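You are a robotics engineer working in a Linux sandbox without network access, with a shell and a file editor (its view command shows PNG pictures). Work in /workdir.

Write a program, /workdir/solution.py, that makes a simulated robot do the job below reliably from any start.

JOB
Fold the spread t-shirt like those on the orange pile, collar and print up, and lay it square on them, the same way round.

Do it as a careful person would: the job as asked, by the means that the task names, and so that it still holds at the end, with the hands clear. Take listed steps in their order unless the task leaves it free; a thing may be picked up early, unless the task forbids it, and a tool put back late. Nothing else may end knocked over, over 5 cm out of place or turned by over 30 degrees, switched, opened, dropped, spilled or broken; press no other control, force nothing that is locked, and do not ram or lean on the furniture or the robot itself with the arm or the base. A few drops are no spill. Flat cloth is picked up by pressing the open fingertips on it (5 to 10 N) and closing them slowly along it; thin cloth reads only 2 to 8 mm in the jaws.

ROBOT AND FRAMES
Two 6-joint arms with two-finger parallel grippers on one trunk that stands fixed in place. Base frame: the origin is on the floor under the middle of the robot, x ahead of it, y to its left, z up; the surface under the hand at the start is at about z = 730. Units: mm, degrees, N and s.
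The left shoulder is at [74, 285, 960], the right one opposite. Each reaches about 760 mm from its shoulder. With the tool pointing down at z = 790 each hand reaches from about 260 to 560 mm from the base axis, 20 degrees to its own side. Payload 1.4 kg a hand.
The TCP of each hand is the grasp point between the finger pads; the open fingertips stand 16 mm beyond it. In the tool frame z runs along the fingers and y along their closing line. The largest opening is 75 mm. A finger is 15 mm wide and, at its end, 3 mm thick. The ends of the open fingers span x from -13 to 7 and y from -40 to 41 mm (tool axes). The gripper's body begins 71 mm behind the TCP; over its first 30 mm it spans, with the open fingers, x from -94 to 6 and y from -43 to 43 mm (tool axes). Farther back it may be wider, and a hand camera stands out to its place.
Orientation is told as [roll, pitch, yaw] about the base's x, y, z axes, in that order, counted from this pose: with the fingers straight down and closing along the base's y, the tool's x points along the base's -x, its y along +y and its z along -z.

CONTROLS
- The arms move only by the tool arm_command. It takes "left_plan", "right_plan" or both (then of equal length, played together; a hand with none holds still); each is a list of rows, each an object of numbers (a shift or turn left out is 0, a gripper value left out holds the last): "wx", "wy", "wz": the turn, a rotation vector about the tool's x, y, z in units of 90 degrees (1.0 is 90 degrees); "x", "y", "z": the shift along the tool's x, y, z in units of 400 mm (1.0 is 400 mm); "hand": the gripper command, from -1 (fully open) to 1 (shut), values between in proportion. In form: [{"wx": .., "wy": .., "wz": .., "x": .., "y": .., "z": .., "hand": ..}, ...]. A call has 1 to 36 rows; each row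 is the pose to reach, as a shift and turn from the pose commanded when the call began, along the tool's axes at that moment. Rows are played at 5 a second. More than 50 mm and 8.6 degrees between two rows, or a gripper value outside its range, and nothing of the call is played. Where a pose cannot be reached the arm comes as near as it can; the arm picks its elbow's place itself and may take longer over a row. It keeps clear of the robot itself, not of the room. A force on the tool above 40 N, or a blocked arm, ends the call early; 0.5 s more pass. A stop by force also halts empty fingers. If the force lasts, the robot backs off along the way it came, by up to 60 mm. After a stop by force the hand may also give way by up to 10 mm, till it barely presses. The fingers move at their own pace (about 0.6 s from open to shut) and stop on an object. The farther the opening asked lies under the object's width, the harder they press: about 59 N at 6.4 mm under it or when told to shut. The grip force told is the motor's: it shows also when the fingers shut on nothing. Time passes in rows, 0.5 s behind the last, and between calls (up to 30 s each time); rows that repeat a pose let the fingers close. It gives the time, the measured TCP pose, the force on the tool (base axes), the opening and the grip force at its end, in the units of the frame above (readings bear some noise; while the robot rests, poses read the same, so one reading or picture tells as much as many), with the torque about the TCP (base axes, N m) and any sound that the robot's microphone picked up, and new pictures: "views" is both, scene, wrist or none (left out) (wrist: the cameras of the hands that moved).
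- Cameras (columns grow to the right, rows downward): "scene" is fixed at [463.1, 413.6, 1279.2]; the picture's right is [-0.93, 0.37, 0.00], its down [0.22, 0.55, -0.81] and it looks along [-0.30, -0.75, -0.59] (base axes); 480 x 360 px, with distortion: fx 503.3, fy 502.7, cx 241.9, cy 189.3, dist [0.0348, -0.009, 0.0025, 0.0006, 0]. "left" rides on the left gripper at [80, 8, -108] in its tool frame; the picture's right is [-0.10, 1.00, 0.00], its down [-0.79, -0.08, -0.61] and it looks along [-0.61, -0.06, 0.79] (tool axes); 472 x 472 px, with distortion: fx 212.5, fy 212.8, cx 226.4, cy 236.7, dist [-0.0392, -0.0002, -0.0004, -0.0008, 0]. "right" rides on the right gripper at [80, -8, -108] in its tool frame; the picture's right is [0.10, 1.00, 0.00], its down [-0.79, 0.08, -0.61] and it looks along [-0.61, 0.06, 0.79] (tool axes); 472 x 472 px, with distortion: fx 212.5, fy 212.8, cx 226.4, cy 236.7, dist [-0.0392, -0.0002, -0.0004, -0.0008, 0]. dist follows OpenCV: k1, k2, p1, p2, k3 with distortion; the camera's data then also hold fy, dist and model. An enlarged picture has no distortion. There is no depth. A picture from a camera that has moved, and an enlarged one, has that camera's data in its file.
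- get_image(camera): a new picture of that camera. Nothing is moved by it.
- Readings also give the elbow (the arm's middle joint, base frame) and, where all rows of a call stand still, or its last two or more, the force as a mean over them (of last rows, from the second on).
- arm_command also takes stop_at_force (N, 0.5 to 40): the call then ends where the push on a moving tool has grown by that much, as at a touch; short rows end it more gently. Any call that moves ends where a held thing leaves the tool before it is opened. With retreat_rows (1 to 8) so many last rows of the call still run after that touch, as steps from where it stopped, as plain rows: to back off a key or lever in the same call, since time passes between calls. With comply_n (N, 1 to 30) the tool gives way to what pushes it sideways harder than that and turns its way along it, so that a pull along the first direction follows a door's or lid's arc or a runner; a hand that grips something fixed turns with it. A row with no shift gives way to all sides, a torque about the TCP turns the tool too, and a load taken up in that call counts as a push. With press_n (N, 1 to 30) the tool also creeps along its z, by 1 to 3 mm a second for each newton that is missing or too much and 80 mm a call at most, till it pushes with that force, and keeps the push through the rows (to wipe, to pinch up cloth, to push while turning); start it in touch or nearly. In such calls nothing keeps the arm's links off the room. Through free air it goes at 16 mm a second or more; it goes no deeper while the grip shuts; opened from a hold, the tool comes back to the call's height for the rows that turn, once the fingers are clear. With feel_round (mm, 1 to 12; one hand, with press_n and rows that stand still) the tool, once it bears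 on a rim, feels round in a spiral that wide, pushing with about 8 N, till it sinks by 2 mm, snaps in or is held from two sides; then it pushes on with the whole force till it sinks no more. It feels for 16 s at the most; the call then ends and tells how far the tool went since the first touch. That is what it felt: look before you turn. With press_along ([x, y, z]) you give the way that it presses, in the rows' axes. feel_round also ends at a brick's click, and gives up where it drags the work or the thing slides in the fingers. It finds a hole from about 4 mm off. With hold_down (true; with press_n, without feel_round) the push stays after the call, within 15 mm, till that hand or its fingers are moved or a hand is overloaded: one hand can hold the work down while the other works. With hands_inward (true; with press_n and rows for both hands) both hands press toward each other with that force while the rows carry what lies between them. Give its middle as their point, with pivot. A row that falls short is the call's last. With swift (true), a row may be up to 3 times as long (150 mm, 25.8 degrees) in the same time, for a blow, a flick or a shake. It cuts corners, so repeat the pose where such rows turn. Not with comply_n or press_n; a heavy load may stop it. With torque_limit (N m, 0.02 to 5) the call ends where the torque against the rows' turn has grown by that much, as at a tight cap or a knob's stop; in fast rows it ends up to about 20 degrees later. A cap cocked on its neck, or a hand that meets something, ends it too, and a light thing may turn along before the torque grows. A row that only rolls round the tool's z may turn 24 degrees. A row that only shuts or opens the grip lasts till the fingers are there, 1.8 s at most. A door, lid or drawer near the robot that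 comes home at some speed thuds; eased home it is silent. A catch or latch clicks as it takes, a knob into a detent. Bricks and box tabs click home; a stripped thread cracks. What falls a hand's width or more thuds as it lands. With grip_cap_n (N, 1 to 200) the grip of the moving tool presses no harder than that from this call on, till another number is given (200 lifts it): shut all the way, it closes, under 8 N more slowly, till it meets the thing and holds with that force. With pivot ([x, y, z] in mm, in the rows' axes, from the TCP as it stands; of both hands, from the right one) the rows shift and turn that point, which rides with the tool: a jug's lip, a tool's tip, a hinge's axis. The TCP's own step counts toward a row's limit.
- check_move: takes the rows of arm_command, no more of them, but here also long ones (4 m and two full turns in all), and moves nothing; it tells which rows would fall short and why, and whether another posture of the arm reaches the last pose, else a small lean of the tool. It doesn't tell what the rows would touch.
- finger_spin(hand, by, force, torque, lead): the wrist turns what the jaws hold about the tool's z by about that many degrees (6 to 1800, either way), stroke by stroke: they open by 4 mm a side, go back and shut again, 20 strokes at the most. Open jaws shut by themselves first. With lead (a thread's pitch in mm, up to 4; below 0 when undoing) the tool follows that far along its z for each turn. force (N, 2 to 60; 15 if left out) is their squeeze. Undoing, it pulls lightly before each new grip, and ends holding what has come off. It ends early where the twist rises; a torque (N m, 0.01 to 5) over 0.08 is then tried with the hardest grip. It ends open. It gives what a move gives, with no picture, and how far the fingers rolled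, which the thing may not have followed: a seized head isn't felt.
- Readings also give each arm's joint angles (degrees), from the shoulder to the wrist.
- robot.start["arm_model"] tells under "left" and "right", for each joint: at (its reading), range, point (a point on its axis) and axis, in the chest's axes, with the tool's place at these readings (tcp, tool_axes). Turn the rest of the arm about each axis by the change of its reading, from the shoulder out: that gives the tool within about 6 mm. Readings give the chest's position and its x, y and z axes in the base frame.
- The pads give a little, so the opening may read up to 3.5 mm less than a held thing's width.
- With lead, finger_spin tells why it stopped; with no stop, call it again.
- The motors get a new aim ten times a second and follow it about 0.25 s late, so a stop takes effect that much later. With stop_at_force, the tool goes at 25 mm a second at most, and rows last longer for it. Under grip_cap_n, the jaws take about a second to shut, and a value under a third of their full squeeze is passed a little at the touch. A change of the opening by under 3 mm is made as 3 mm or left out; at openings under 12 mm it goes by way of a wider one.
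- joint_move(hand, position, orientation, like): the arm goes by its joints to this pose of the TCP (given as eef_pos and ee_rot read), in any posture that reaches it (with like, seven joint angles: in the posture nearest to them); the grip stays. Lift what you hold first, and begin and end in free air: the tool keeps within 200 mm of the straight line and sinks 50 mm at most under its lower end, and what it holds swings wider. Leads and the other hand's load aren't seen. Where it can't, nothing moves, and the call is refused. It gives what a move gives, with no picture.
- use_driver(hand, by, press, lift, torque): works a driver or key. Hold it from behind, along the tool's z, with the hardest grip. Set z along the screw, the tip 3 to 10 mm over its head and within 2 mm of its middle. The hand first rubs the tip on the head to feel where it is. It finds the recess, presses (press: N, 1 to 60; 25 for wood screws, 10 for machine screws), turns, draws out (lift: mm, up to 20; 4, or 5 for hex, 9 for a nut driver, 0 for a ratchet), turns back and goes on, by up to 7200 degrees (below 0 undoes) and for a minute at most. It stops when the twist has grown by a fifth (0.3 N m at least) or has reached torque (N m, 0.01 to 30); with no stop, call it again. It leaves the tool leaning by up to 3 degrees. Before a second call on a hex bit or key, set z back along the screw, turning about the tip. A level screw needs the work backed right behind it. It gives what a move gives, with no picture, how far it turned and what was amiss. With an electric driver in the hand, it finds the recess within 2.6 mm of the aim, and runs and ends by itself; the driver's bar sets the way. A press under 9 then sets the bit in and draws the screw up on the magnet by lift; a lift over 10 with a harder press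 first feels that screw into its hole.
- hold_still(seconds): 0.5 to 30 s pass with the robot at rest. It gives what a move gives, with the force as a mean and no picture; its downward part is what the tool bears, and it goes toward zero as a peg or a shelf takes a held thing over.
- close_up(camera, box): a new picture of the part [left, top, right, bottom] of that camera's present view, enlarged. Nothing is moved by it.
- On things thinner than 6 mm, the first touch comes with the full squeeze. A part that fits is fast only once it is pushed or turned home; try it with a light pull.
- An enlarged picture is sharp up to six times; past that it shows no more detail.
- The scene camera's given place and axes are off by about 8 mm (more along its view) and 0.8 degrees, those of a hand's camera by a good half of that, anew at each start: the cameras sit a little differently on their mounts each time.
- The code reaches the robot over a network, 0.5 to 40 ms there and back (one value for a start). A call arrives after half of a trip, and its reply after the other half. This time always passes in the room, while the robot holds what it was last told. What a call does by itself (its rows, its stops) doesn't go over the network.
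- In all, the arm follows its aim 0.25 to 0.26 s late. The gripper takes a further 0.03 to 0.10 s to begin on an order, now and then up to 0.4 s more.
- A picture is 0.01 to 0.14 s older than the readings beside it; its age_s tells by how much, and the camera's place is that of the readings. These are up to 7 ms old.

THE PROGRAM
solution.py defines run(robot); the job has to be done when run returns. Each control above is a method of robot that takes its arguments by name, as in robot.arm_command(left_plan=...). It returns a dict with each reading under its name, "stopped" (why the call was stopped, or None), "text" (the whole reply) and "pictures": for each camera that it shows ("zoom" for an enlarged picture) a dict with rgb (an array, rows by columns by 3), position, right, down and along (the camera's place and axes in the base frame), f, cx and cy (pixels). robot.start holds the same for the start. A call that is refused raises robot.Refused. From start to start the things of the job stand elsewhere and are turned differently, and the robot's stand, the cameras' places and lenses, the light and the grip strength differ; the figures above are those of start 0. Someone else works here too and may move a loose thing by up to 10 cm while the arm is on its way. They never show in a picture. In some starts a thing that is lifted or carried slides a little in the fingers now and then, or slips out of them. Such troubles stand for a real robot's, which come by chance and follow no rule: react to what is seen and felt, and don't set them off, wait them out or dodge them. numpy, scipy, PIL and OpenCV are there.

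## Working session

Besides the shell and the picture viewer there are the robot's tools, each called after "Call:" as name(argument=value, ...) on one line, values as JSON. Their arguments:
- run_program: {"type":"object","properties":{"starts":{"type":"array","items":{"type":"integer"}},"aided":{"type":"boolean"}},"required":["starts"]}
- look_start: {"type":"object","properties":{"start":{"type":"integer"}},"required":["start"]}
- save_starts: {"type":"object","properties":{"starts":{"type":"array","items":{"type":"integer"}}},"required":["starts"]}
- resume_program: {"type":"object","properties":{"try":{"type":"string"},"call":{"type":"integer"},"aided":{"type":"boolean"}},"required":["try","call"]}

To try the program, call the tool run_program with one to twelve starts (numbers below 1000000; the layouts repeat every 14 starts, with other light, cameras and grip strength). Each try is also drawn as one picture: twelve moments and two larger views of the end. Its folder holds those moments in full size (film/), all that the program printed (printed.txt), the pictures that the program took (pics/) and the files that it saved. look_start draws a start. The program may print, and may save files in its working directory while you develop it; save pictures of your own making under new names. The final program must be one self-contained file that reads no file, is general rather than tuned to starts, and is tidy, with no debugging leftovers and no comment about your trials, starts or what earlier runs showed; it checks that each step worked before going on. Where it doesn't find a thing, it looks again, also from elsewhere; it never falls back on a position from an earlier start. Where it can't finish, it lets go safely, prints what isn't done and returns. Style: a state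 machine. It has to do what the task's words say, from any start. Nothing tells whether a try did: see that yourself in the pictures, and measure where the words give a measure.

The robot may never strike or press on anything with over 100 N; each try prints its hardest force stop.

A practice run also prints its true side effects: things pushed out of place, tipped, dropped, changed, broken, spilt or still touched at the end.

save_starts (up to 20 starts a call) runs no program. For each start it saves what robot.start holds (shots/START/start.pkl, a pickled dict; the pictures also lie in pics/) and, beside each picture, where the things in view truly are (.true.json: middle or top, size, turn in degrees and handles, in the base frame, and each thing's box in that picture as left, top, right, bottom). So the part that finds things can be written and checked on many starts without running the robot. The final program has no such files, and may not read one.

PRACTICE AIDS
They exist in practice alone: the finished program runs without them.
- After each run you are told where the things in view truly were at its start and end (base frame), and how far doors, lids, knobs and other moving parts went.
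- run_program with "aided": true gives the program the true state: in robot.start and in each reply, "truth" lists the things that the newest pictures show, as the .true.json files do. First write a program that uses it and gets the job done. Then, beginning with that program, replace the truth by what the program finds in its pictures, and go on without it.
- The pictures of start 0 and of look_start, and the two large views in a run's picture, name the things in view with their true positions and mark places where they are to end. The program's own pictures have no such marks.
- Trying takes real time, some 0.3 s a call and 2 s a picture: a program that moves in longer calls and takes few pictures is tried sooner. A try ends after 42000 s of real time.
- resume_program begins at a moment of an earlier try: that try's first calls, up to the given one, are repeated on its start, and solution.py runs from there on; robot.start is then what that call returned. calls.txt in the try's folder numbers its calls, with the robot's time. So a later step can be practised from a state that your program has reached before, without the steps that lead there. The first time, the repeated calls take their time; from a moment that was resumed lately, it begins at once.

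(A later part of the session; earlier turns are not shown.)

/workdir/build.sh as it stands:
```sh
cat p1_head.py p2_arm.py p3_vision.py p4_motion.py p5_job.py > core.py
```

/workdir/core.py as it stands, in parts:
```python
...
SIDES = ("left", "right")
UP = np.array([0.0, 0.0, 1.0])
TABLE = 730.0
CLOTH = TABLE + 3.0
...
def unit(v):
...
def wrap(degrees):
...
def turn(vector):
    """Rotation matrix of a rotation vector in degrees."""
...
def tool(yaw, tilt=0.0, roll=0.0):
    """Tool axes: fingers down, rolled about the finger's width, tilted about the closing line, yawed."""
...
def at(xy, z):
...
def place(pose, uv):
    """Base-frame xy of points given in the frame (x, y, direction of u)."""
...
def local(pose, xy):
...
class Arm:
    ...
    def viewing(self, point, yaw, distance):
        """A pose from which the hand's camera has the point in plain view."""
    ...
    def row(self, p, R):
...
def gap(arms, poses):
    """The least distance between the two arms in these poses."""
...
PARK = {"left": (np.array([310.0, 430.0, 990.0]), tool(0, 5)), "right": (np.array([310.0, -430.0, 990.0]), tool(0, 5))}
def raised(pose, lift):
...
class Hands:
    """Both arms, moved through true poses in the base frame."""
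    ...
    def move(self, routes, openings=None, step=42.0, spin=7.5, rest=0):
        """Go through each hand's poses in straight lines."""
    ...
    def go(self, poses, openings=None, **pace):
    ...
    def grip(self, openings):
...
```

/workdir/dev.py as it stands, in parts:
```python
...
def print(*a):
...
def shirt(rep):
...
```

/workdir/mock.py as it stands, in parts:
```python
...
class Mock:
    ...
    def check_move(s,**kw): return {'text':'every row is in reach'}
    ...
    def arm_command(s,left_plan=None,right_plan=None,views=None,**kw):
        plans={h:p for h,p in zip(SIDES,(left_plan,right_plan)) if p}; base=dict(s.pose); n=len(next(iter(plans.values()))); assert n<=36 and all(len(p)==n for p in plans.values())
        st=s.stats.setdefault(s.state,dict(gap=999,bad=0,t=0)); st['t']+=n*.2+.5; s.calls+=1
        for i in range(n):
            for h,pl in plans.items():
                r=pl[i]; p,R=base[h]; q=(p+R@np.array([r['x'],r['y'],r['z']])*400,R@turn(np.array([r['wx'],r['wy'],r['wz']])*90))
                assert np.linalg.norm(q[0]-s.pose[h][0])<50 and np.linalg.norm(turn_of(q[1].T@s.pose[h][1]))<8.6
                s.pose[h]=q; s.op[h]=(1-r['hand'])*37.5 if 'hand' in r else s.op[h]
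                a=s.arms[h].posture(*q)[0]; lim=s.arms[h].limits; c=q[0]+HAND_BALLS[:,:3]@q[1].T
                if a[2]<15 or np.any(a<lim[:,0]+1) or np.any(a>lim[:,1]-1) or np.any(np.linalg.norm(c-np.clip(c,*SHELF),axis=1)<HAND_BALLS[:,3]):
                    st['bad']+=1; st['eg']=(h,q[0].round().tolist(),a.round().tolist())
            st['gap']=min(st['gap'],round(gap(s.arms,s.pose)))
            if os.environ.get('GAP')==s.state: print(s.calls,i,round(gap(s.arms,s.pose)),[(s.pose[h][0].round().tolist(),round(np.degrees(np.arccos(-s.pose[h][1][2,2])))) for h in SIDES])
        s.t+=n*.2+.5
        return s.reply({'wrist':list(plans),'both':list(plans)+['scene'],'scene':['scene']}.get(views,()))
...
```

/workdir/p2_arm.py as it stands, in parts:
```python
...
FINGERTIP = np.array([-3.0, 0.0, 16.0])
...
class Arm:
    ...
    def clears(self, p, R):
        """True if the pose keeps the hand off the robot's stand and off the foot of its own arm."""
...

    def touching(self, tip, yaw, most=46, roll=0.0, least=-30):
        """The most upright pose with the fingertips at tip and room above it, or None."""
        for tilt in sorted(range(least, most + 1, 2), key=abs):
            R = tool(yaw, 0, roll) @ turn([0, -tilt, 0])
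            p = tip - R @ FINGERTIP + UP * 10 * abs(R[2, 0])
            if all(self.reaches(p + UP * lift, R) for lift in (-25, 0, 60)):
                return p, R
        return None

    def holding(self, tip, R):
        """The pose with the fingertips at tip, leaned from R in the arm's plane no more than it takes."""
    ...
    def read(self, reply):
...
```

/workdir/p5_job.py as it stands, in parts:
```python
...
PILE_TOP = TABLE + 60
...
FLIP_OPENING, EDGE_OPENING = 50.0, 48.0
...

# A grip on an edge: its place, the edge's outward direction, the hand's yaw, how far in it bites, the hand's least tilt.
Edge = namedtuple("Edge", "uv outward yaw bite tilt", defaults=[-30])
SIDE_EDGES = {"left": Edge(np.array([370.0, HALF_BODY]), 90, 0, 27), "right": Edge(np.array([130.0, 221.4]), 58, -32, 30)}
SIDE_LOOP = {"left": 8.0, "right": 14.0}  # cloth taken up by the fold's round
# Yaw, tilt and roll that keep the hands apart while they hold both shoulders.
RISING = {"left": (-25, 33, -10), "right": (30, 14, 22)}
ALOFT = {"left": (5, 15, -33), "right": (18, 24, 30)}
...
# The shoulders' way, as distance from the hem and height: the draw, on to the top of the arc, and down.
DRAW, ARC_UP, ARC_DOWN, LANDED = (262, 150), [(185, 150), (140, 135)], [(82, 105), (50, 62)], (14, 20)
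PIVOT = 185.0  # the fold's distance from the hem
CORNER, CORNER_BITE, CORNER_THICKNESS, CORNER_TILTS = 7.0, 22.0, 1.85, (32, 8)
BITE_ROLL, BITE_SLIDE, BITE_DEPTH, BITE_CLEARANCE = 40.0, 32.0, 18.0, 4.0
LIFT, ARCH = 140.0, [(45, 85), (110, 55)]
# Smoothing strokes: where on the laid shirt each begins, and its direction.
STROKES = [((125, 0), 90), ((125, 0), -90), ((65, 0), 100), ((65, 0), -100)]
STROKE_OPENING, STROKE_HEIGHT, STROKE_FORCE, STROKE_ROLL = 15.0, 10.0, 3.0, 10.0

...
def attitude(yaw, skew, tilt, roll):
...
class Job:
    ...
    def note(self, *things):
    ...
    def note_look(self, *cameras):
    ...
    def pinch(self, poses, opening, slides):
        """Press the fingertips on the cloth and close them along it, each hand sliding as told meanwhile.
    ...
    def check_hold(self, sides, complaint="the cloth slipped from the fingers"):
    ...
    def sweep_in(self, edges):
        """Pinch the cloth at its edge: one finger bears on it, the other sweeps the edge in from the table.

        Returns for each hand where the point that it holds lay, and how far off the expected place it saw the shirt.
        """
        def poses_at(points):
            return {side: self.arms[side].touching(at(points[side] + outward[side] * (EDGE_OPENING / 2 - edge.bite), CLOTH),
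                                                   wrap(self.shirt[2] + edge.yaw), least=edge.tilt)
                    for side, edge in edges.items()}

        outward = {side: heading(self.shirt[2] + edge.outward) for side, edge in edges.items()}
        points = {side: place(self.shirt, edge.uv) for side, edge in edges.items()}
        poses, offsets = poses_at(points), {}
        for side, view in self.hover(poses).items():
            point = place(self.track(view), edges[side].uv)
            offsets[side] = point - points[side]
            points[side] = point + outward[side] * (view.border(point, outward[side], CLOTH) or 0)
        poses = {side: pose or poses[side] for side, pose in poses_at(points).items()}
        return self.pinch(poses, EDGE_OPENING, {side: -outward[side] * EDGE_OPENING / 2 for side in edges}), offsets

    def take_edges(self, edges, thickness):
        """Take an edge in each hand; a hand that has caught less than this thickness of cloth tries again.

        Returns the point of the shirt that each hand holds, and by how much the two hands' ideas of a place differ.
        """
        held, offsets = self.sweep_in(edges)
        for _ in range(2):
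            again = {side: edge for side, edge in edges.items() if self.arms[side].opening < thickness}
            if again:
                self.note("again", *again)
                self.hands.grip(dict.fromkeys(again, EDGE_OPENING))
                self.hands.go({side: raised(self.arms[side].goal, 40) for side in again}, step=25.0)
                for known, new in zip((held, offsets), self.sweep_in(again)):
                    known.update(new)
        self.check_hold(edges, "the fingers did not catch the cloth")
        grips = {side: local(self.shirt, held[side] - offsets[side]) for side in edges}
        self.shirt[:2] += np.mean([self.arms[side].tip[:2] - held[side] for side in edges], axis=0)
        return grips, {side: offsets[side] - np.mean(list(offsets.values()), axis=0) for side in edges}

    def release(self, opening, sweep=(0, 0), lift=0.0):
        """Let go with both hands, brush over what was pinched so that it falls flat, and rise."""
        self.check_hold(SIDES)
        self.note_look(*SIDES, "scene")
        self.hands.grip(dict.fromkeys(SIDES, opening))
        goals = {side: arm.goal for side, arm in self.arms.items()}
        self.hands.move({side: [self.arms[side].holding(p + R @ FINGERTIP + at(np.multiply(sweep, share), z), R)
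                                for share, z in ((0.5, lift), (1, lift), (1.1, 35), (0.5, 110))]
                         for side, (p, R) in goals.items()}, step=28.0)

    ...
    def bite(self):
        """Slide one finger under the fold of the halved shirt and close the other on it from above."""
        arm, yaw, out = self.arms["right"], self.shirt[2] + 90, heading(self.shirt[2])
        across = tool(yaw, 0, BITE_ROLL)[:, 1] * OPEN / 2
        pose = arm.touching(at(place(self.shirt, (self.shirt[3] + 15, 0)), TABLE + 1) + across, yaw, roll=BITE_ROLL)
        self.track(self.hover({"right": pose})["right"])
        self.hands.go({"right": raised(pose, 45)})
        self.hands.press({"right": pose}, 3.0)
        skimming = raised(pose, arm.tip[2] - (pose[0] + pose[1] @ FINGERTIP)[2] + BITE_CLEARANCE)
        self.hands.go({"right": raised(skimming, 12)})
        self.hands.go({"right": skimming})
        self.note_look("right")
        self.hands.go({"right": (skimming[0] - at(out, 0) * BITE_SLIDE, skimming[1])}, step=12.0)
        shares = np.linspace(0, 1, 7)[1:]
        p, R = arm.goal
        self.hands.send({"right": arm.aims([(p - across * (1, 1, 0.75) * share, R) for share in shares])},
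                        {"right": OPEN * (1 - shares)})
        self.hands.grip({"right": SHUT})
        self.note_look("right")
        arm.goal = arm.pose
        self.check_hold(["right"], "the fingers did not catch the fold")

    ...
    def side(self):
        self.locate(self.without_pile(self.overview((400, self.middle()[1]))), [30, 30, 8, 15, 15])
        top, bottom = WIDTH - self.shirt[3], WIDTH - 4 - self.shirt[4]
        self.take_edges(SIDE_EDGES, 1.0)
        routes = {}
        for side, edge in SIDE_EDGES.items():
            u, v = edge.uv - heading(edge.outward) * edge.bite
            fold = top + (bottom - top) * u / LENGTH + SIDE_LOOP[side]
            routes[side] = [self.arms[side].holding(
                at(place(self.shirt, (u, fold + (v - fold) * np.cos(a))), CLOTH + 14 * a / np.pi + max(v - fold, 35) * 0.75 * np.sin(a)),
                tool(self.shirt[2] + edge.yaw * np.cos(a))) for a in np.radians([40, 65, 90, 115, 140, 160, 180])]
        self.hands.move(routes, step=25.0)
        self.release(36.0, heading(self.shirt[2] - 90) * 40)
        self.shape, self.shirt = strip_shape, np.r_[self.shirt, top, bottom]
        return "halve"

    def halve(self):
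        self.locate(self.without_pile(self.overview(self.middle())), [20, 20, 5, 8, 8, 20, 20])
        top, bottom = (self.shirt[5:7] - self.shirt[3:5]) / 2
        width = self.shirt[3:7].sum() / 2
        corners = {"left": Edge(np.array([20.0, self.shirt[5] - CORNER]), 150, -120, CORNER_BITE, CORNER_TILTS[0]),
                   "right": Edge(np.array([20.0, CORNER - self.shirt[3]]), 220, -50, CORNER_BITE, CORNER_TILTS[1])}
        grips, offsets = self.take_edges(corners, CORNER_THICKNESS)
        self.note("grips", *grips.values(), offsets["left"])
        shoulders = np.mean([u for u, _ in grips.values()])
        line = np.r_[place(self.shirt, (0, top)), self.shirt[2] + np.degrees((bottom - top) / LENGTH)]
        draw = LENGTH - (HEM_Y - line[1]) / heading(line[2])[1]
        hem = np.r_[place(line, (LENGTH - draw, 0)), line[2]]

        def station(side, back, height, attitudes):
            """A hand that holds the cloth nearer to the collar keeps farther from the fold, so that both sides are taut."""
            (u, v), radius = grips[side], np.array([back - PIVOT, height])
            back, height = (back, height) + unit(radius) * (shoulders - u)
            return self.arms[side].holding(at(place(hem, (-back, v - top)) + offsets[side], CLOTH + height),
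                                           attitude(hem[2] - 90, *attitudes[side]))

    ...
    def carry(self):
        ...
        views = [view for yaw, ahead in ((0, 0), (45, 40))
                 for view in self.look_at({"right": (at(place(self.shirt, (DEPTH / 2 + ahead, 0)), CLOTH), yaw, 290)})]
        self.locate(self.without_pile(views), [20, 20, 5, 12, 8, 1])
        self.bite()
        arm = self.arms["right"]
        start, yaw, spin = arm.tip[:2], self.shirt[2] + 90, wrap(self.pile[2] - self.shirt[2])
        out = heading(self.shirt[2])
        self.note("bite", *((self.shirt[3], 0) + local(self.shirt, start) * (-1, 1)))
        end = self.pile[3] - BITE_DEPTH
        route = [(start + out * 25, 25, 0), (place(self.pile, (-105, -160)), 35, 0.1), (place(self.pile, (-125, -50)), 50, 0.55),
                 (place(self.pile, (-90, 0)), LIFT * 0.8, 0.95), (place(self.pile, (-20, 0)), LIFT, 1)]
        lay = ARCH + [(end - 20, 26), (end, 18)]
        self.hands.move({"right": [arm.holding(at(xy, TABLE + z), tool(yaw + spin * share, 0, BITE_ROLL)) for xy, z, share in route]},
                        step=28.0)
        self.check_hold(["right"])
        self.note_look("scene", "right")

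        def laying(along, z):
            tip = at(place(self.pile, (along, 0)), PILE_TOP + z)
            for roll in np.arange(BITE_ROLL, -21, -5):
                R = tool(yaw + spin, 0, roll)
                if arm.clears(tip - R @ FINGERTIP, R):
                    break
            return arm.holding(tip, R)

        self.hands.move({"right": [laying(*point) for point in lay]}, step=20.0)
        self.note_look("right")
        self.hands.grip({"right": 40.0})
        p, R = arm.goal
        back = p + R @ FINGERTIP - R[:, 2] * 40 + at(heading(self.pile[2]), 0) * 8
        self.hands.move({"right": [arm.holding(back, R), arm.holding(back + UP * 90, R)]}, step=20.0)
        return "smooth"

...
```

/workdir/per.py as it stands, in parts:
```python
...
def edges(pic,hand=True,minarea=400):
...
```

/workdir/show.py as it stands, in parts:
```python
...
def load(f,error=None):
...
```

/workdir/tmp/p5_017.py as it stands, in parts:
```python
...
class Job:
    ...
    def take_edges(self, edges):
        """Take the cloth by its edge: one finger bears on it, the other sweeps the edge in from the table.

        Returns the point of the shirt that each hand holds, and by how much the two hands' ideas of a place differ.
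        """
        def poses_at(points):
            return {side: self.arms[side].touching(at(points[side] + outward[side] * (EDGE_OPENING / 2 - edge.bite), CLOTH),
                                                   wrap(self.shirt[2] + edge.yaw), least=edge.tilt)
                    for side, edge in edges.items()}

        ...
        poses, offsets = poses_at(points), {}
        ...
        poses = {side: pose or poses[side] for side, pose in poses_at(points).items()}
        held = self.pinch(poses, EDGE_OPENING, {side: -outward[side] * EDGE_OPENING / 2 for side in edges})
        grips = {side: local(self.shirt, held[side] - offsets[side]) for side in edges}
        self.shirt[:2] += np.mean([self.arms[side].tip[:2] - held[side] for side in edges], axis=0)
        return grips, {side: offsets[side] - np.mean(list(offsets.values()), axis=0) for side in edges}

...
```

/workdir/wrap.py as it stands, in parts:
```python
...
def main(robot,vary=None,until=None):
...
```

View /workdir/tmp/a.png

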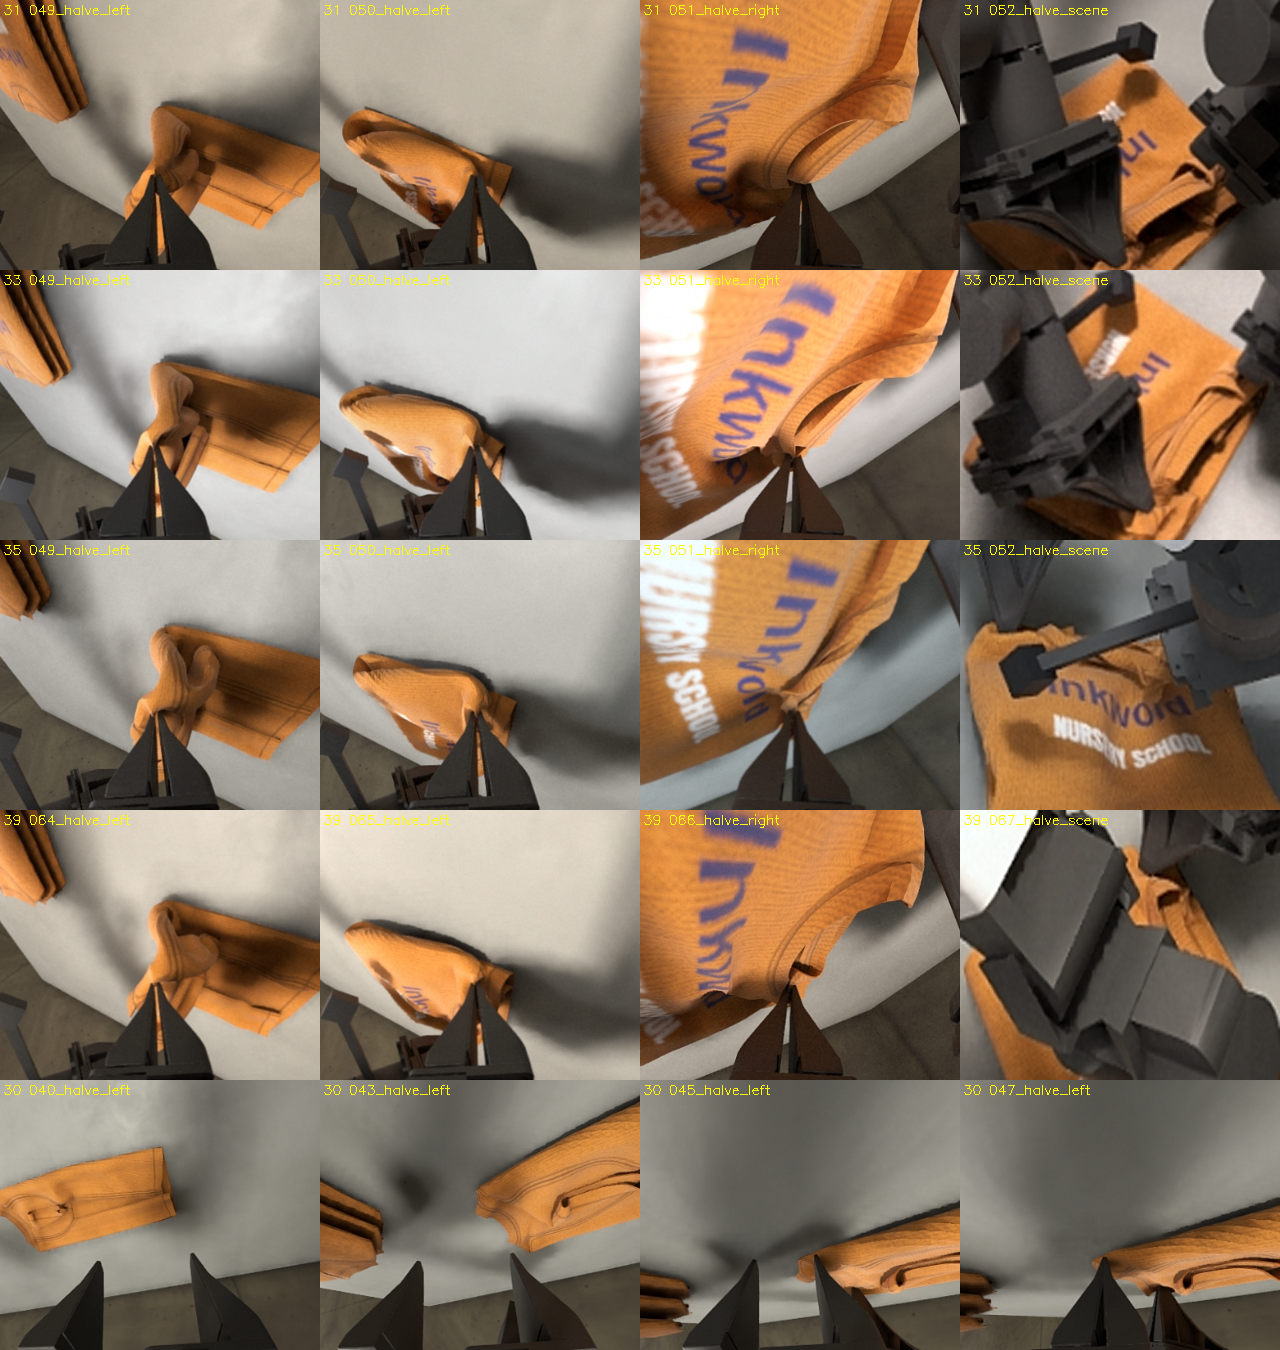

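```bash
cd /workdir; cp p5_job.py tmp/p5_018.py
python - <<'E'
s=open('p5_job.py').read()
old=s[s.index('    def take_edges(self, edges, thickness):'):s.index('    def release(self')]
s=s.replace(old,'''    def take_edges(self, edges, thickness):
        """Take these edges; a hand that has caught less than this thickness of cloth tries again."""
        holds = self.sweep_in(edges)
        for deeper in (3, 6):
            again = {side: edge._replace(bite=edge.bite + deeper) for side, edge in edges.items()
                     if self.arms[side].opening < thickness}
            if again:
                self.note("again", *again)
                self.hands.grip(dict.fromkeys(again, EDGE_OPENING))
                self.hands.go({side: raised(self.arms[side].goal, 40) for side in again}, step=25.0)
                holds.update(self.sweep_in(again))
        self.check_hold(edges, "the fingers did not catch the cloth")
        return holds

''')
s=s.replace('''        """Pinch the cloth at its edge: one finger bears on it, the other sweeps the edge in from the table.

        Returns for each hand where the point that it holds lay, and how far off the expected place it saw the shirt.
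        """
''','''        """Pinch the cloth at its edge: one finger bears on it, the other sweeps the edge in from the table."""
''')
s=s.replace('''                                                   wrap(self.shirt[2] + edge.yaw), least=edge.tilt)''','''                                                   wrap(self.shirt[2] + edge.yaw))''')
s=s.replace('''        return self.pinch(poses, EDGE_OPENING, {side: -outward[side] * EDGE_OPENING / 2 for side in edges}), offsets
''','''        held = self.pinch(poses, EDGE_OPENING, {side: -outward[side] * EDGE_OPENING / 2 for side in edges})
        return {side: Hold(local(self.shirt, held[side] - offsets[side]), offsets[side]) for side in edges}
''')
s=s.replace('''# A grip on an edge: its place, the edge's outward direction, the hand's yaw, how far in it bites, the hand's least tilt.
Edge = namedtuple("Edge", "uv outward yaw bite tilt", defaults=[-30])
''','''# A grip on an edge: its place, the edge's outward direction, the hand's yaw, and how far in it bites.
Edge = namedtuple("Edge", "uv outward yaw bite")
# The point of the shirt that a hand holds, and how far off the expected place that hand saw the shirt.
Hold = namedtuple("Hold", "uv offset")
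''')
s=s.replace('''        self.take_edges(SIDE_EDGES, 1.0)
''','''        holds = self.take_edges(SIDE_EDGES, 1.0)
        self.shirt[:2] += np.mean([self.arms[side].tip[:2] - place(self.shirt, uv) - offset
                                   for side, (uv, offset) in holds.items()], axis=0)
''')
old=s[s.index('        corners = {"left": Edge'):s.index('        line = np.r_[place(self.shirt, (0, top))')]
s=s.replace(old,'''        holds = self.take_shoulders()
        self.note("grips", *[x for hold in holds.values() for x in hold])
        (shoulders, _), common = np.mean(list(holds.values()), axis=0)
''')
s=s.replace('''            (u, v), radius = grips[side], np.array([back - PIVOT, height])
            back, height = (back, height) + unit(radius) * (shoulders - u)
            return self.arms[side].holding(at(place(hem, (-back, v - top)) + offsets[side], CLOTH + height),
''','''            (u, v), offset = holds[side]
            back, height = (back, height) + unit(np.array([back - PIVOT, height])) * (shoulders - u)
            across = v - top + np.sign(v - top) * SPREAD
            return self.arms[side].holding(at(place(hem, (-back, across)) + offset - common, CLOTH + height),
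''')
s=s.replace('''    def release(self''','''    def take_shoulders(self):
        """Take the strip by both shoulders: the left hand first, which then leans back to make room for the right."""
        left = self.arms["left"]
        self.hands.go({"right": PARK["right"]})
        holds = self.take_edges({"left": Edge(np.array([20.0, self.shirt[5] - CORNER]), 150, -120, CORNER_BITE)}, CORNER_THICKNESS)
        self.hands.go({"left": left.holding(left.tip + UP * 14, attitude(self.shirt[2] - 90, *WAITING))})
        holds.update(self.take_edges({"right": Edge(np.array([20.0, CORNER - self.shirt[3]]), 220, -50, CORNER_BITE)},
                                     CORNER_THICKNESS))
        return holds

    def release(self''',1)
s=s.replace('CORNER, CORNER_BITE, CORNER_THICKNESS, CORNER_TILTS = 7.0, 22.0, 1.85, (32, 8)','CORNER, CORNER_BITE, CORNER_THICKNESS, SPREAD = 7.0, 22.0, 1.5, 6.0')
s=s.replace('RISING = {','WAITING = (-15, 42, -15)\nRISING = {')
s=s.replace('[(82, 105), (50, 62)], (14, 20)','[(90, 105), (58, 62)], (22, 20)')
s=s.replace('LIFT, ARCH = 140.0, [(45, 85), (110, 55)]','''LIFTING = [(25, 25, 40)]
CARRYING = [((-105, -160), 35, 0.1, 40), ((-125, -50), 50, 0.55, 40), ((-90, 0), 112, 0.95, 40), ((-20, 0), 140, 1, 40)]
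LAYING = [(124, 85, 40), (59, 55, 40), (20, 26, 40), (0, 18, 40)]''')
old=s[s.index('        end = self.pile[3] - BITE_DEPTH'):s.index('        self.note_look("right")\n        self.hands.grip({"right": 40.0})')]
s=s.replace(old,'''        end = self.pile[3] - BITE_DEPTH
        route = ([(start + out * along, z, 0, roll) for along, z, roll in LIFTING]
                 + [(place(self.pile, uv), *rest) for uv, *rest in CARRYING])
        self.hands.move({"right": [arm.holding(at(xy, TABLE + z), tool(yaw + spin * share, 0, roll)) for xy, z, share, roll in route]},
                        step=28.0, rest=1)
        self.check_hold(["right"])
        self.note_look("right")

        def laying(short, z, most):
            tip = at(place(self.pile, (end - short, 0)), PILE_TOP + z)
            for roll in np.arange(most, -21, -5):
                R = tool(yaw + spin, 0, roll)
                if arm.clears(tip - R @ FINGERTIP, R):
                    break
            return arm.holding(tip, R)

        self.hands.move({"right": [laying(*point) for point in LAYING]}, step=20.0)
''')
s=s.replace('STROKE_OPENING, STROKE_HEIGHT, STROKE_FORCE, STROKE_ROLL = 15.0, 10.0, 3.0, 10.0','STROKE_OPENING, STROKE_HEIGHT, STROKE_FORCE, STROKE_ROLL = 15.0, 6.0, 5.0, 8.0')
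s=s.replace('STROKES = [((125, 0), 90), ((125, 0), -90), ((65, 0), 100), ((65, 0), -100)]','STROKES = [((125, 10), 90), ((125, -10), -90), ((65, 14), 100), ((65, -14), -100)]')
open('p5_job.py','w').write(s)
a=open('p2_arm.py').read()
a=a.replace('def touching(self, tip, yaw, most=46, roll=0.0, least=-30):','def touching(self, tip, yaw, most=46, roll=0.0):').replace('range(least, most + 1, 2)','range(-30, most + 1, 2)')
open('p2_arm.py','w').write(a)
E
sh build.sh
cat > solution.py <<'E'
import sys; sys.path.insert(0,'/workdir')
import wrap, core
def DRAG(r,lift=140,arch=85):
    return dict(CARRYING=[((-105,-160),35,.1,35),((-125,-50),50,.55,25+r/2),((-80,0),lift*.8,.95,r+5),((-20,0),lift,1,r)],
                LAYING=[(124,arch,r+5),(59,55,20+r/2),(20,26,35),(0,18,40)])
def FREE(r,path):
    return dict(LIFTING=[(5,30,30),(-20,90,10+r/2),(-50,160,r),(-70,215,r),(-70,255,r)],CARRYING=[((-15,0),255,1,r)],
                LAYING=[(s,z,max(r,ro) if ro else r) for s,z,ro in path]+[(20,30,35),(0,18,40)])
NODRAG=[(166,168,0),(134,140,0),(94,102,5),(54,62,20)]
BRUSH=[(190,160,0),(150,135,0),(105,100,10),(58,60,25)]
HIGH=[(170,165,0),(125,150,0),(80,110,5),(45,68,20)]
V={2:FREE(0,NODRAG),3:DRAG(0),4:dict(FREE(-12,NODRAG),SPREAD=12),5:dict(DRAG(-15),SPREAD=12),6:FREE(12,BRUSH),7:dict(DRAG(15),SPREAD=0),
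   8:dict(FREE(0,BRUSH),SPREAD=12),9:dict(DRAG(0,170,105),SPREAD=12),10:dict(FREE(0,HIGH),SPREAD=0),11:DRAG(-15,160,100),12:dict(FREE(-12,BRUSH),SPREAD=0),13:dict(DRAG(0),SPREAD=12)}
D={k:getattr(core,k) for v in V.values() for k in v}
def vary(s):
    v=V.get(s%14,{})
    for k,x in {**D,**v}.items(): setattr(core,k,x)
    return {k:x for k,x in v.items()}
def run(robot): wrap.main(robot,vary)
E
(VARY=1 python mock.py q 2 3 4 5 6 7 > tmp/m1.txt 2>&1 &  VARY=1 python mock.py q 8 9 10 11 12 13 > tmp/m2.txt 2>&1; wait); cat tmp/m1.txt tmp/m2.txt; GAP=halve VARY=1 python mock.py q 13 | awk '$3<60' | cut -c1-120
```

```text
2 t=183 calls 125 pics 41 survey:48 shift:163 flip:80 side:59 halve:31 carry:285 smooth:491 inspect:525
3 t=181 calls 125 pics 41 survey:73 shift:173 flip:75 side:57 halve:32 carry:294 smooth:500 inspect:525
4 t=186 calls 126 pics 41 survey:47 shift:163 flip:66 side:55 halve:34 carry:286 smooth:509 inspect:533
5 t=179 calls 123 pics 41 survey:74 shift:172 flip:76 side:56 halve:35 carry:292 smooth:481 inspect:528
6 t=183 calls 125 pics 41 survey:82 shift:174 flip:54 side:57 halve:30 carry:288 smooth:498 inspect:525
7 t=183 calls 126 pics 41 survey:54 shift:167 flip:78 side:56 halve:29 carry:291 smooth:499 inspect:528
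8 t=195 calls 135 pics 44 survey:58 shift:128 flip:76 side:54 halve:31 carry:288 smooth:475 inspect:530
9 t=183 calls 124 pics 41 survey:46 shift:164 flip:86 side:56 halve:31 carry:290 smooth:516 inspect:533
10 t=189 calls 130 pics 41 survey:60 shift:169 flip:81 side:56 halve:26 carry:283 smooth:534 inspect:533
11 t=196 calls 136 pics 44 survey:67 shift:170 flip:102 side:55 halve:30 carry:289 smooth:473 inspect:528
12 t=186 calls 127 pics 41 survey:43 shift:163 flip:68 side:55 halve:28 carry:276 smooth:509 inspect:531
13 t=185 calls 126 pics 41 survey:40 shift:155 flip:81 side:56 halve:34 carry:286 smooth:514 inspect:533
60 1 56 [([408.0, -87.0, 748.0], 45), ([550.0, -118.0, 738.0], 16)]
60 2 51 [([408.0, -87.0, 748.0], 45), ([547.0, -115.0, 738.0], 16)]
60 3 46 [([408.0, -87.0, 748.0], 45), ([544.0, -111.0, 738.0], 16)]
60 4 41 [([408.0, -87.0, 748.0], 45), ([540.0, -107.0, 738.0], 16)]
61 0 41 [([408.0, -87.0, 748.0], 45), ([540.0, -107.0, 738.0], 16)]
62 0 46 [([406.0, -92.0, 755.0], 43), ([551.0, -110.0, 759.0], 19)]
62 1 49 [([405.0, -96.0, 763.0], 40), ([552.0, -116.0, 768.0], 22)]
62 2 52 [([403.0, -100.0, 770.0], 38), ([554.0, -121.0, 777.0], 25)]
62 3 55 [([401.0, -105.0, 777.0], 35), ([556.0, -127.0, 786.0], 29)]
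62 4 48 [([402.0, -110.0, 791.0], 35), ([556.0, -132.0, 800.0], 31)]
62 5 44 [([402.0, -115.0, 805.0], 35), ([555.0, -137.0, 814.0], 32)]
62 6 42 [([402.0, -120.0, 819.0], 35), ([555.0, -142.0, 827.0], 34)]
62 7 42 [([403.0, -124.0, 833.0], 36), ([554.0, -147.0, 841.0], 36)]
62 8 43 [([403.0, -129.0, 848.0], 37), ([554.0, -152.0, 855.0], 38)]
62 9 43 [([403.0, -138.0, 863.0], 37), ([554.0, -160.0, 870.0], 38)]
62 10 43 [([403.0, -146.0, 877.0], 37), ([554.0, -168.0, 885.0], 38)]
62 11 43 [([402.0, -154.0, 893.0], 37), ([554.0, -176.0, 900.0], 38)]
62 12 43 [([402.0, -154.0, 893.0], 37), ([554.0, -176.0, 900.0], 38)]
62 13 42 [([403.0, -135.0, 892.0], 37), ([554.0, -156.0, 900.0], 38)]
62 14 41 [([403.0, -117.0, 892.0], 37), ([554.0, -136.0, 900.0], 38)]
62 15 39 [([403.0, -98.0, 892.0], 37), ([554.0, -117.0, 901.0], 38)]
62 16 38 [([403.0, -79.0, 892.0], 37), ([554.0, -97.0, 901.0], 38)]
62 17 36 [([404.0, -58.0, 885.0], 37), ([554.0, -73.0, 893.0], 38)]
62 18 35 [([404.0, -36.0, 877.0], 37), ([555.0, -50.0, 885.0], 38)]
62 19 35 [([404.0, -36.0, 877.0], 37), ([555.0, -50.0, 885.0], 38)]
63 0 34 [([402.0, -14.0, 870.0], 37), ([552.0, -27.0, 877.0], 38)]
63 1 34 [([400.0, 8.0, 863.0], 37), ([550.0, -4.0, 869.0], 38)]
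63 2 34 [([398.0, 31.0, 855.0], 37), ([548.0, 18.0, 861.0], 39)]
63 3 34 [([396.0, 53.0, 848.0], 37), ([546.0, 41.0, 853.0], 39)]
63 4 35 [([396.0, 64.0, 834.0], 36), ([546.0, 52.0, 838.0], 40)]
63 5 35 [([396.0, 74.0, 820.0], 36), ([546.0, 63.0, 823.0], 40)]
63 6 36 [([396.0, 84.0, 806.0], 36), ([546.0, 74.0, 808.0], 41)]
63 7 36 [([396.0, 96.0, 793.0], 36), ([546.0, 86.0, 793.0], 42)]
63 8 37 [([396.0, 108.0, 779.0], 36), ([546.0, 98.0, 778.0], 43)]
63 9 38 [([396.0, 119.0, 766.0], 36), ([546.0, 110.0, 763.0], 44)]
64 0 38 [([396.0, 119.0, 766.0], 36), ([546.0, 110.0, 763.0], 44)]
65 0 42 [([396.0, 127.0, 791.0], 36), ([546.0, 118.0, 788.0], 45)]
65 1 42 [([396.0, 135.0, 791.0], 36), ([546.0, 125.0, 788.0], 45)]
65 2 42 [([397.0, 136.0, 801.0], 36), ([546.0, 127.0, 798.0], 45)]
65 3 43 [([396.0, 133.0, 826.0], 36), ([546.0, 123.0, 823.0], 46)]
65 4 45 [([396.0, 130.0, 852.0], 36), ([546.0, 120.0, 847.0], 47)]
65 5 46 [([396.0, 127.0, 877.0], 36), ([546.0, 117.0, 872.0], 47)]
66 0 55 [([397.0, 151.0, 887.0], 30), ([546.0, 117.0, 872.0], 47)]
66 1 56 [([398.0, 176.0, 898.0], 24), ([546.0, 117.0, 872.0], 47)]
```

```bash
cd /workdir; cp solution.py tmp/sol_019.py
sed -i "s/^            if os.environ.get('GAP')/            s.__dict__.setdefault('all',[]).append((s.state,s.calls,i,dict(s.pose),dict(s.op)))\n&/" mock.py; echo "    pickle.dump(m.all,open('tmp/poses.pkl','wb'))" >> mock.py
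python mock.py q 13; python - <<'E'
import pickle,numpy as np
A=[a for a in pickle.load(open('/workdir/tmp/poses.pkl','rb')) if a[0]=='halve']
last={}
for a in A: last[a[1]]=a
for a in last.values(): print(a[1],a[2],a[3]['left'][0].round(),a[3]['right'][0].round(),a[4])
E
cat > solution.py <<'E'
import sys; sys.path.insert(0,'/workdir')
import core,pickle,numpy as np
from core import *
def run(robot):
    H=Hands(robot); A=[a for a in pickle.load(open('/workdir/tmp/poses.pkl','rb')) if a[0]=='halve']
    A=[a for a in A if gap(H.arms,a[3])<120]; A=A[::3]
    H.go({'left':(np.array([420.,190,990]),tool(-10)),'right':(np.array([420.,-190,990]),tool(10))})
    f=open('log.txt','w')
    for a in A:
        out=[]
        for dx,da in ((0,0),(-30,0),(30,0),(0,6),(0,-6)):
            R=turn([0,0,da]); c=np.array([480.,-110,0])
            P={s:(R@(p-c)+c+(dx,0,0),R@Q) for s,(p,Q) in a[3].items()}; d=unit(at(P['right'][0]-P['left'][0],0)); ok=-1
            for m in (0,10,20,30,45):
                Q={'left':(P['left'][0]+d*m/2,P['left'][1]),'right':(P['right'][0]-d*m/2,P['right'][1])}
                wide={'left':(Q['left'][0]+(-30,90,40),Q['left'][1]),'right':(Q['right'][0]+(0,-70,40),Q['right'][1])}
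                t=robot.check_move(**{s+'_plan':[H.arms[s].row(*wide[s]),H.arms[s].row(*Q[s])] for s in SIDES})['text']
                if 'fall short' in t: break
                ok=m
            out.append('%3d%s/%3d'%(ok,'' if ok==45 else 'a' if 'other arm' in t else '?',gap(H.arms,P)))
        print(a[1],a[2],a[3]['right'][0].round(),*out,t[:90] if '?' in out[-1] else '',file=f,flush=True)
E
```

```text
13 t=184 calls 126 pics 41 survey:40 shift:155 flip:81 side:56 halve:30 carry:288 smooth:514 inspect:533
41 15 [ 448.  223. 1010.] [ 440. -119. 1007.] {'left': 75.0, 'right': 75.0}
42 8 [ 448.  223. 1010.] [ 310. -431.  991.] {'left': 75.0, 'right': 75.0}
43 10 [ 412. -117.  837.] [ 310. -431.  991.] {'left': 75.0, 'right': 75.0}
44 0 [ 407. -117.  799.] [ 310. -431.  991.] {'left': 48.0, 'right': 75.0}
45 0 [ 407. -117.  776.] [ 310. -431.  991.] {'left': 48.0, 'right': 75.0}
46 0 [ 407. -117.  763.] [ 310. -431.  991.] {'left': 48.0, 'right': 75.0}
47 3 [ 396. -104.  726.] [ 310. -431.  991.] {'left': 48.0, 'right': 75.0}
48 1 [ 401. -110.  737.] [ 310. -431.  991.] {'left': 48.0, 'right': 75.0}
49 4 [413. -89. 737.] [ 310. -431.  991.] {'left': 0.0, 'right': 75.0}
50 0 [413. -89. 737.] [ 310. -431.  991.] {'left': 0.0, 'right': 75.0}
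51 5 [408. -87. 748.] [ 310. -431.  991.] {'left': 0.0, 'right': 75.0}
52 11 [408. -87. 748.] [ 564. -124.  835.] {'left': 0.0, 'right': 75.0}
53 0 [408. -87. 748.] [ 564. -123.  798.] {'left': 0.0, 'right': 48.0}
54 0 [408. -87. 748.] [ 564. -123.  775.] {'left': 0.0, 'right': 48.0}
55 0 [408. -87. 748.] [ 564. -123.  762.] {'left': 0.0, 'right': 48.0}
56 3 [408. -87. 748.] [ 548. -129.  725.] {'left': 0.0, 'right': 48.0}
57 1 [408. -87. 748.] [ 555. -126.  737.] {'left': 0.0, 'right': 48.0}
58 0 [408. -87. 748.] [ 560. -124.  744.] {'left': 0.0, 'right': 48.0}
59 0 [408. -87. 748.] [ 556. -126.  738.] {'left': 0.0, 'right': 48.0}
60 4 [408. -87. 748.] [ 540. -107.  738.] {'left': 0.0, 'right': 0.0}
61 0 [408. -87. 748.] [ 540. -107.  738.] {'left': 0.0, 'right': 0.0}
62 19 [410. -36. 877.] [549. -50. 885.] {'left': 0.0, 'right': 0.0}
63 9 [402. 118. 766.] [540. 109. 764.] {'left': 0.0, 'right': 0.0}
64 0 [402. 118. 766.] [540. 109. 764.] {'left': 36.0, 'right': 36.0}
65 5 [402. 125. 877.] [540. 116. 873.] {'left': 36.0, 'right': 36.0}
66 5 [406. 271. 939.] [540. 116. 873.] {'left': 36.0, 'right': 36.0}
67 4 [314. 434. 992.] [540. 116. 873.] {'left': 36.0, 'right': 36.0}
```

Call:
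run_program(starts=[41], aided=true)

```text
start 41: the program crashed; ended at 1 s after 1 calls; force stops 0; side effects: none; picture: runs/019_start41/film.png
truly, at the start (base frame, mm): orange t-shirt middle [374.0, -90.0, 732.0], its own corners (two of the hem, then the upper outer ends) [[575.0, -247.0, 732.0], [584.0, 54.0, 732.0], [280.0, 143.0, 733.0], [266.0, -317.0, 733.0]], the middle of its top edge [194.0, -85.0, 732.0], 100% lying open; folded orange t-shirt middle [312.0, -471.0, 781.0], turned -90.0 degrees; folded orange t-shirt middle [318.0, -473.0, 760.0], turned -89.0 degrees; folded orange t-shirt middle [312.0, -468.0, 740.0], turned -91.0 degrees
truly, at the end (base frame, mm): orange t-shirt middle [374.0, -90.0, 732.0], its own corners (two of the hem, then the upper outer ends) [[575.0, -247.0, 732.0], [584.0, 54.0, 732.0], [280.0, 143.0, 733.0], [266.0, -317.0, 733.0]], the middle of its top edge [194.0, -85.0, 732.0], 100% lying open; folded orange t-shirt middle [312.0, -471.0, 781.0], turned -90.0 degrees; folded orange t-shirt middle [318.0, -473.0, 760.0], turned -89.0 degrees; folded orange t-shirt middle [312.0, -468.0, 740.0], turned -91.0 degrees
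Traceback (most recent call last):
  File "solution.py", line 7, in run
    H.go({'left':(np.array([420.,190,990]),tool(-10)),'right':(np.array([420.,-190,990]),tool(10))})
    ~~~~^^^^^^^^^^^^^^^^^^^^^^^^^^^^^^^^^^^^^^^^^^^^^^^^^^^^^^^^^^^^^^^^^^^^^^^^^^^^^^^^^^^^^^^^^^^^
  File "/workdir/core.py", line 586, in go
    self.move({side: [pose] for side, pose in poses.items()}, openings, **pace)
    ~~~~~~~~~^^^^^^^^^^^^^^^^^^^^^^^^^^^^^^^^^^^^^^^^^^^^^^^^^^^^^^^^^^^^^^^^^^
  File "/workdir/core.py", line 577, in move
    self.send(subdivide({side: self.arms[side].told for side in routes}, aims, 49.0, 8.4), openings)
    ~~~~~~~~~^^^^^^^^^^^^^^^^^^^^^^^^^^^^^^^^^^^^^^^^^^^^^^^^^^^^^^^^^^^^^^^^^^^^^^^^^^^^^^^^^^^^^^^
  File "/workdir/core.py", line 569, in send
    raise Trouble(ended_early)
core.Trouble: left hand out of reach, approached as far as the arm can
```

```bash
cd /workdir; cat runs/019_start41/log.txt
```

```text
cat: runs/019_start41/log.txt: No such file or directory
```

```bash
cd /workdir; python - <<'E'
s=open('solution.py').read()
s=s.replace("""    H.go({'left':(np.array([420.,190,990]),tool(-10)),'right':(np.array([420.,-190,990]),tool(10))})
    f=open('log.txt','w')
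""","""    f=open('log.txt','w')
    P={'left':(np.array([420.,190,990]),tool(-10)),'right':(np.array([420.,-190,990]),tool(10))}
    print(robot.check_move(**{s+'_plan':[H.arms[s].row(*P[s])] for s in SIDES})['text'][:400],file=f)
    H.go({s:H.arms[s].viewing(at((440,30+y),CLOTH),w,400) for s,y,w in (('left',150,-10),('right',-150,10))})
""")
open('solution.py','w').write(s)
E
```

```text
(no output)
```

Call:
run_program(starts=[41], aided=true)

```text
start 41: the program ran to its end; ended at 15 s after 556 calls; force stops 0; side effects: none; picture: runs/020_start41/film.png
truly, at the start (base frame, mm): orange t-shirt middle [374.0, -90.0, 732.0], its own corners (two of the hem, then the upper outer ends) [[575.0, -247.0, 732.0], [584.0, 54.0, 732.0], [280.0, 143.0, 733.0], [266.0, -317.0, 733.0]], the middle of its top edge [194.0, -85.0, 732.0], 100% lying open; folded orange t-shirt middle [312.0, -471.0, 781.0], turned -90.0 degrees; folded orange t-shirt middle [318.0, -473.0, 760.0], turned -89.0 degrees; folded orange t-shirt middle [312.0, -468.0, 740.0], turned -91.0 degrees
truly, at the end (base frame, mm): orange t-shirt middle [374.0, -90.0, 732.0], its own corners (two of the hem, then the upper outer ends) [[575.0, -247.0, 732.0], [584.0, 54.0, 732.0], [280.0, 143.0, 733.0], [266.0, -317.0, 733.0]], the middle of its top edge [194.0, -85.0, 732.0], 100% lying open; folded orange t-shirt middle [312.0, -471.0, 781.0], turned -90.0 degrees; folded orange t-shirt middle [318.0, -473.0, 760.0], turned -89.0 degrees; folded orange t-shirt middle [312.0, -468.0, 740.0], turned -91.0 degrees
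```

```bash
cd /workdir; cat runs/020_start41/log.txt
```

```text
every row is in reach
41 0 [511. -36. 882.]  45/ 78  45/ 78   0?/ 78  45/ 78  45/ 78 
41 3 [496. -54. 908.]  45/106  45/106   0?/106  45/106  45/106 
52 7 [ 513. -186.  898.]  45/110  45/110  45/110  45/110  45/110 
52 10 [ 564. -124.  835.]  45/ 88  45/ 88  -1?/ 88  45/ 88  45/ 88 
54 0 [ 564. -123.  775.]  45/ 67  45/ 67  45/ 67  45/ 67  45/ 67 
56 1 [ 559. -125.  744.]  45/ 65  45/ 65  45/ 65  45/ 65  45/ 65 
57 0 [ 552. -127.  731.]  45/ 64  45/ 64  45/ 64  45/ 64  45/ 64 
59 0 [ 556. -126.  738.]  45/ 65  45/ 65  45/ 65  45/ 65  45/ 65 
60 2 [ 547. -115.  738.]  45/ 50  45/ 50  45/ 50  45/ 50  45/ 50 
61 0 [ 540. -107.  738.]  45/ 41  45/ 41  45/ 41  45/ 41  45/ 41 
62 2 [ 550. -121.  777.]  45/ 46  45/ 46  -1?/ 46  45/ 46  45/ 46 
62 5 [ 550. -137.  814.]  45/ 38  45/ 38  45/ 38  45/ 38  45/ 38 
62 8 [ 548. -151.  855.]  45/ 41  45/ 41  45/ 41  45/ 41  45/ 41 
62 11 [ 548. -176.  900.]  45/ 41  45/ 41  -1?/ 41  45/ 41  45/ 41 
62 14 [ 548. -136.  900.]  45/ 38  45/ 38  45/ 38  45/ 38  45/ 38 
62 17 [549. -73. 893.]  45/ 34  45/ 34  45/ 34  45/ 34  45/ 34 
63 0 [547. -27. 877.]  45/ 31  45/ 31  45/ 31  45/ 31  45/ 31 
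63 3 [540.  40. 854.]  45/ 29  45/ 29  -1?/ 29  45/ 29  45/ 29 
63 6 [540.  73. 808.]  45/ 31  45/ 31  -1?/ 31  45/ 31  45/ 31 
63 9 [540. 109. 764.]  45/ 32  45/ 32  -1?/ 32  45/ 32  45/ 32 
65 1 [540. 124. 788.]  45/ 36  45/ 36  -1?/ 36  45/ 36  45/ 36 
65 4 [540. 119. 848.]  45/ 40  45/ 40  -1?/ 40  45/ 40  45/ 40 
66 1 [540. 116. 873.]  45/ 46  45/ 46  -1?/ 46  45/ 46  45/ 46 
66 4 [540. 116. 873.]  45/ 66  45/ 66  -1?/ 66  45/ 66  45/ 66 
```

```bash
cd /workdir; cp tmp/sol_019.py solution.py
```

```text
(no output)
```

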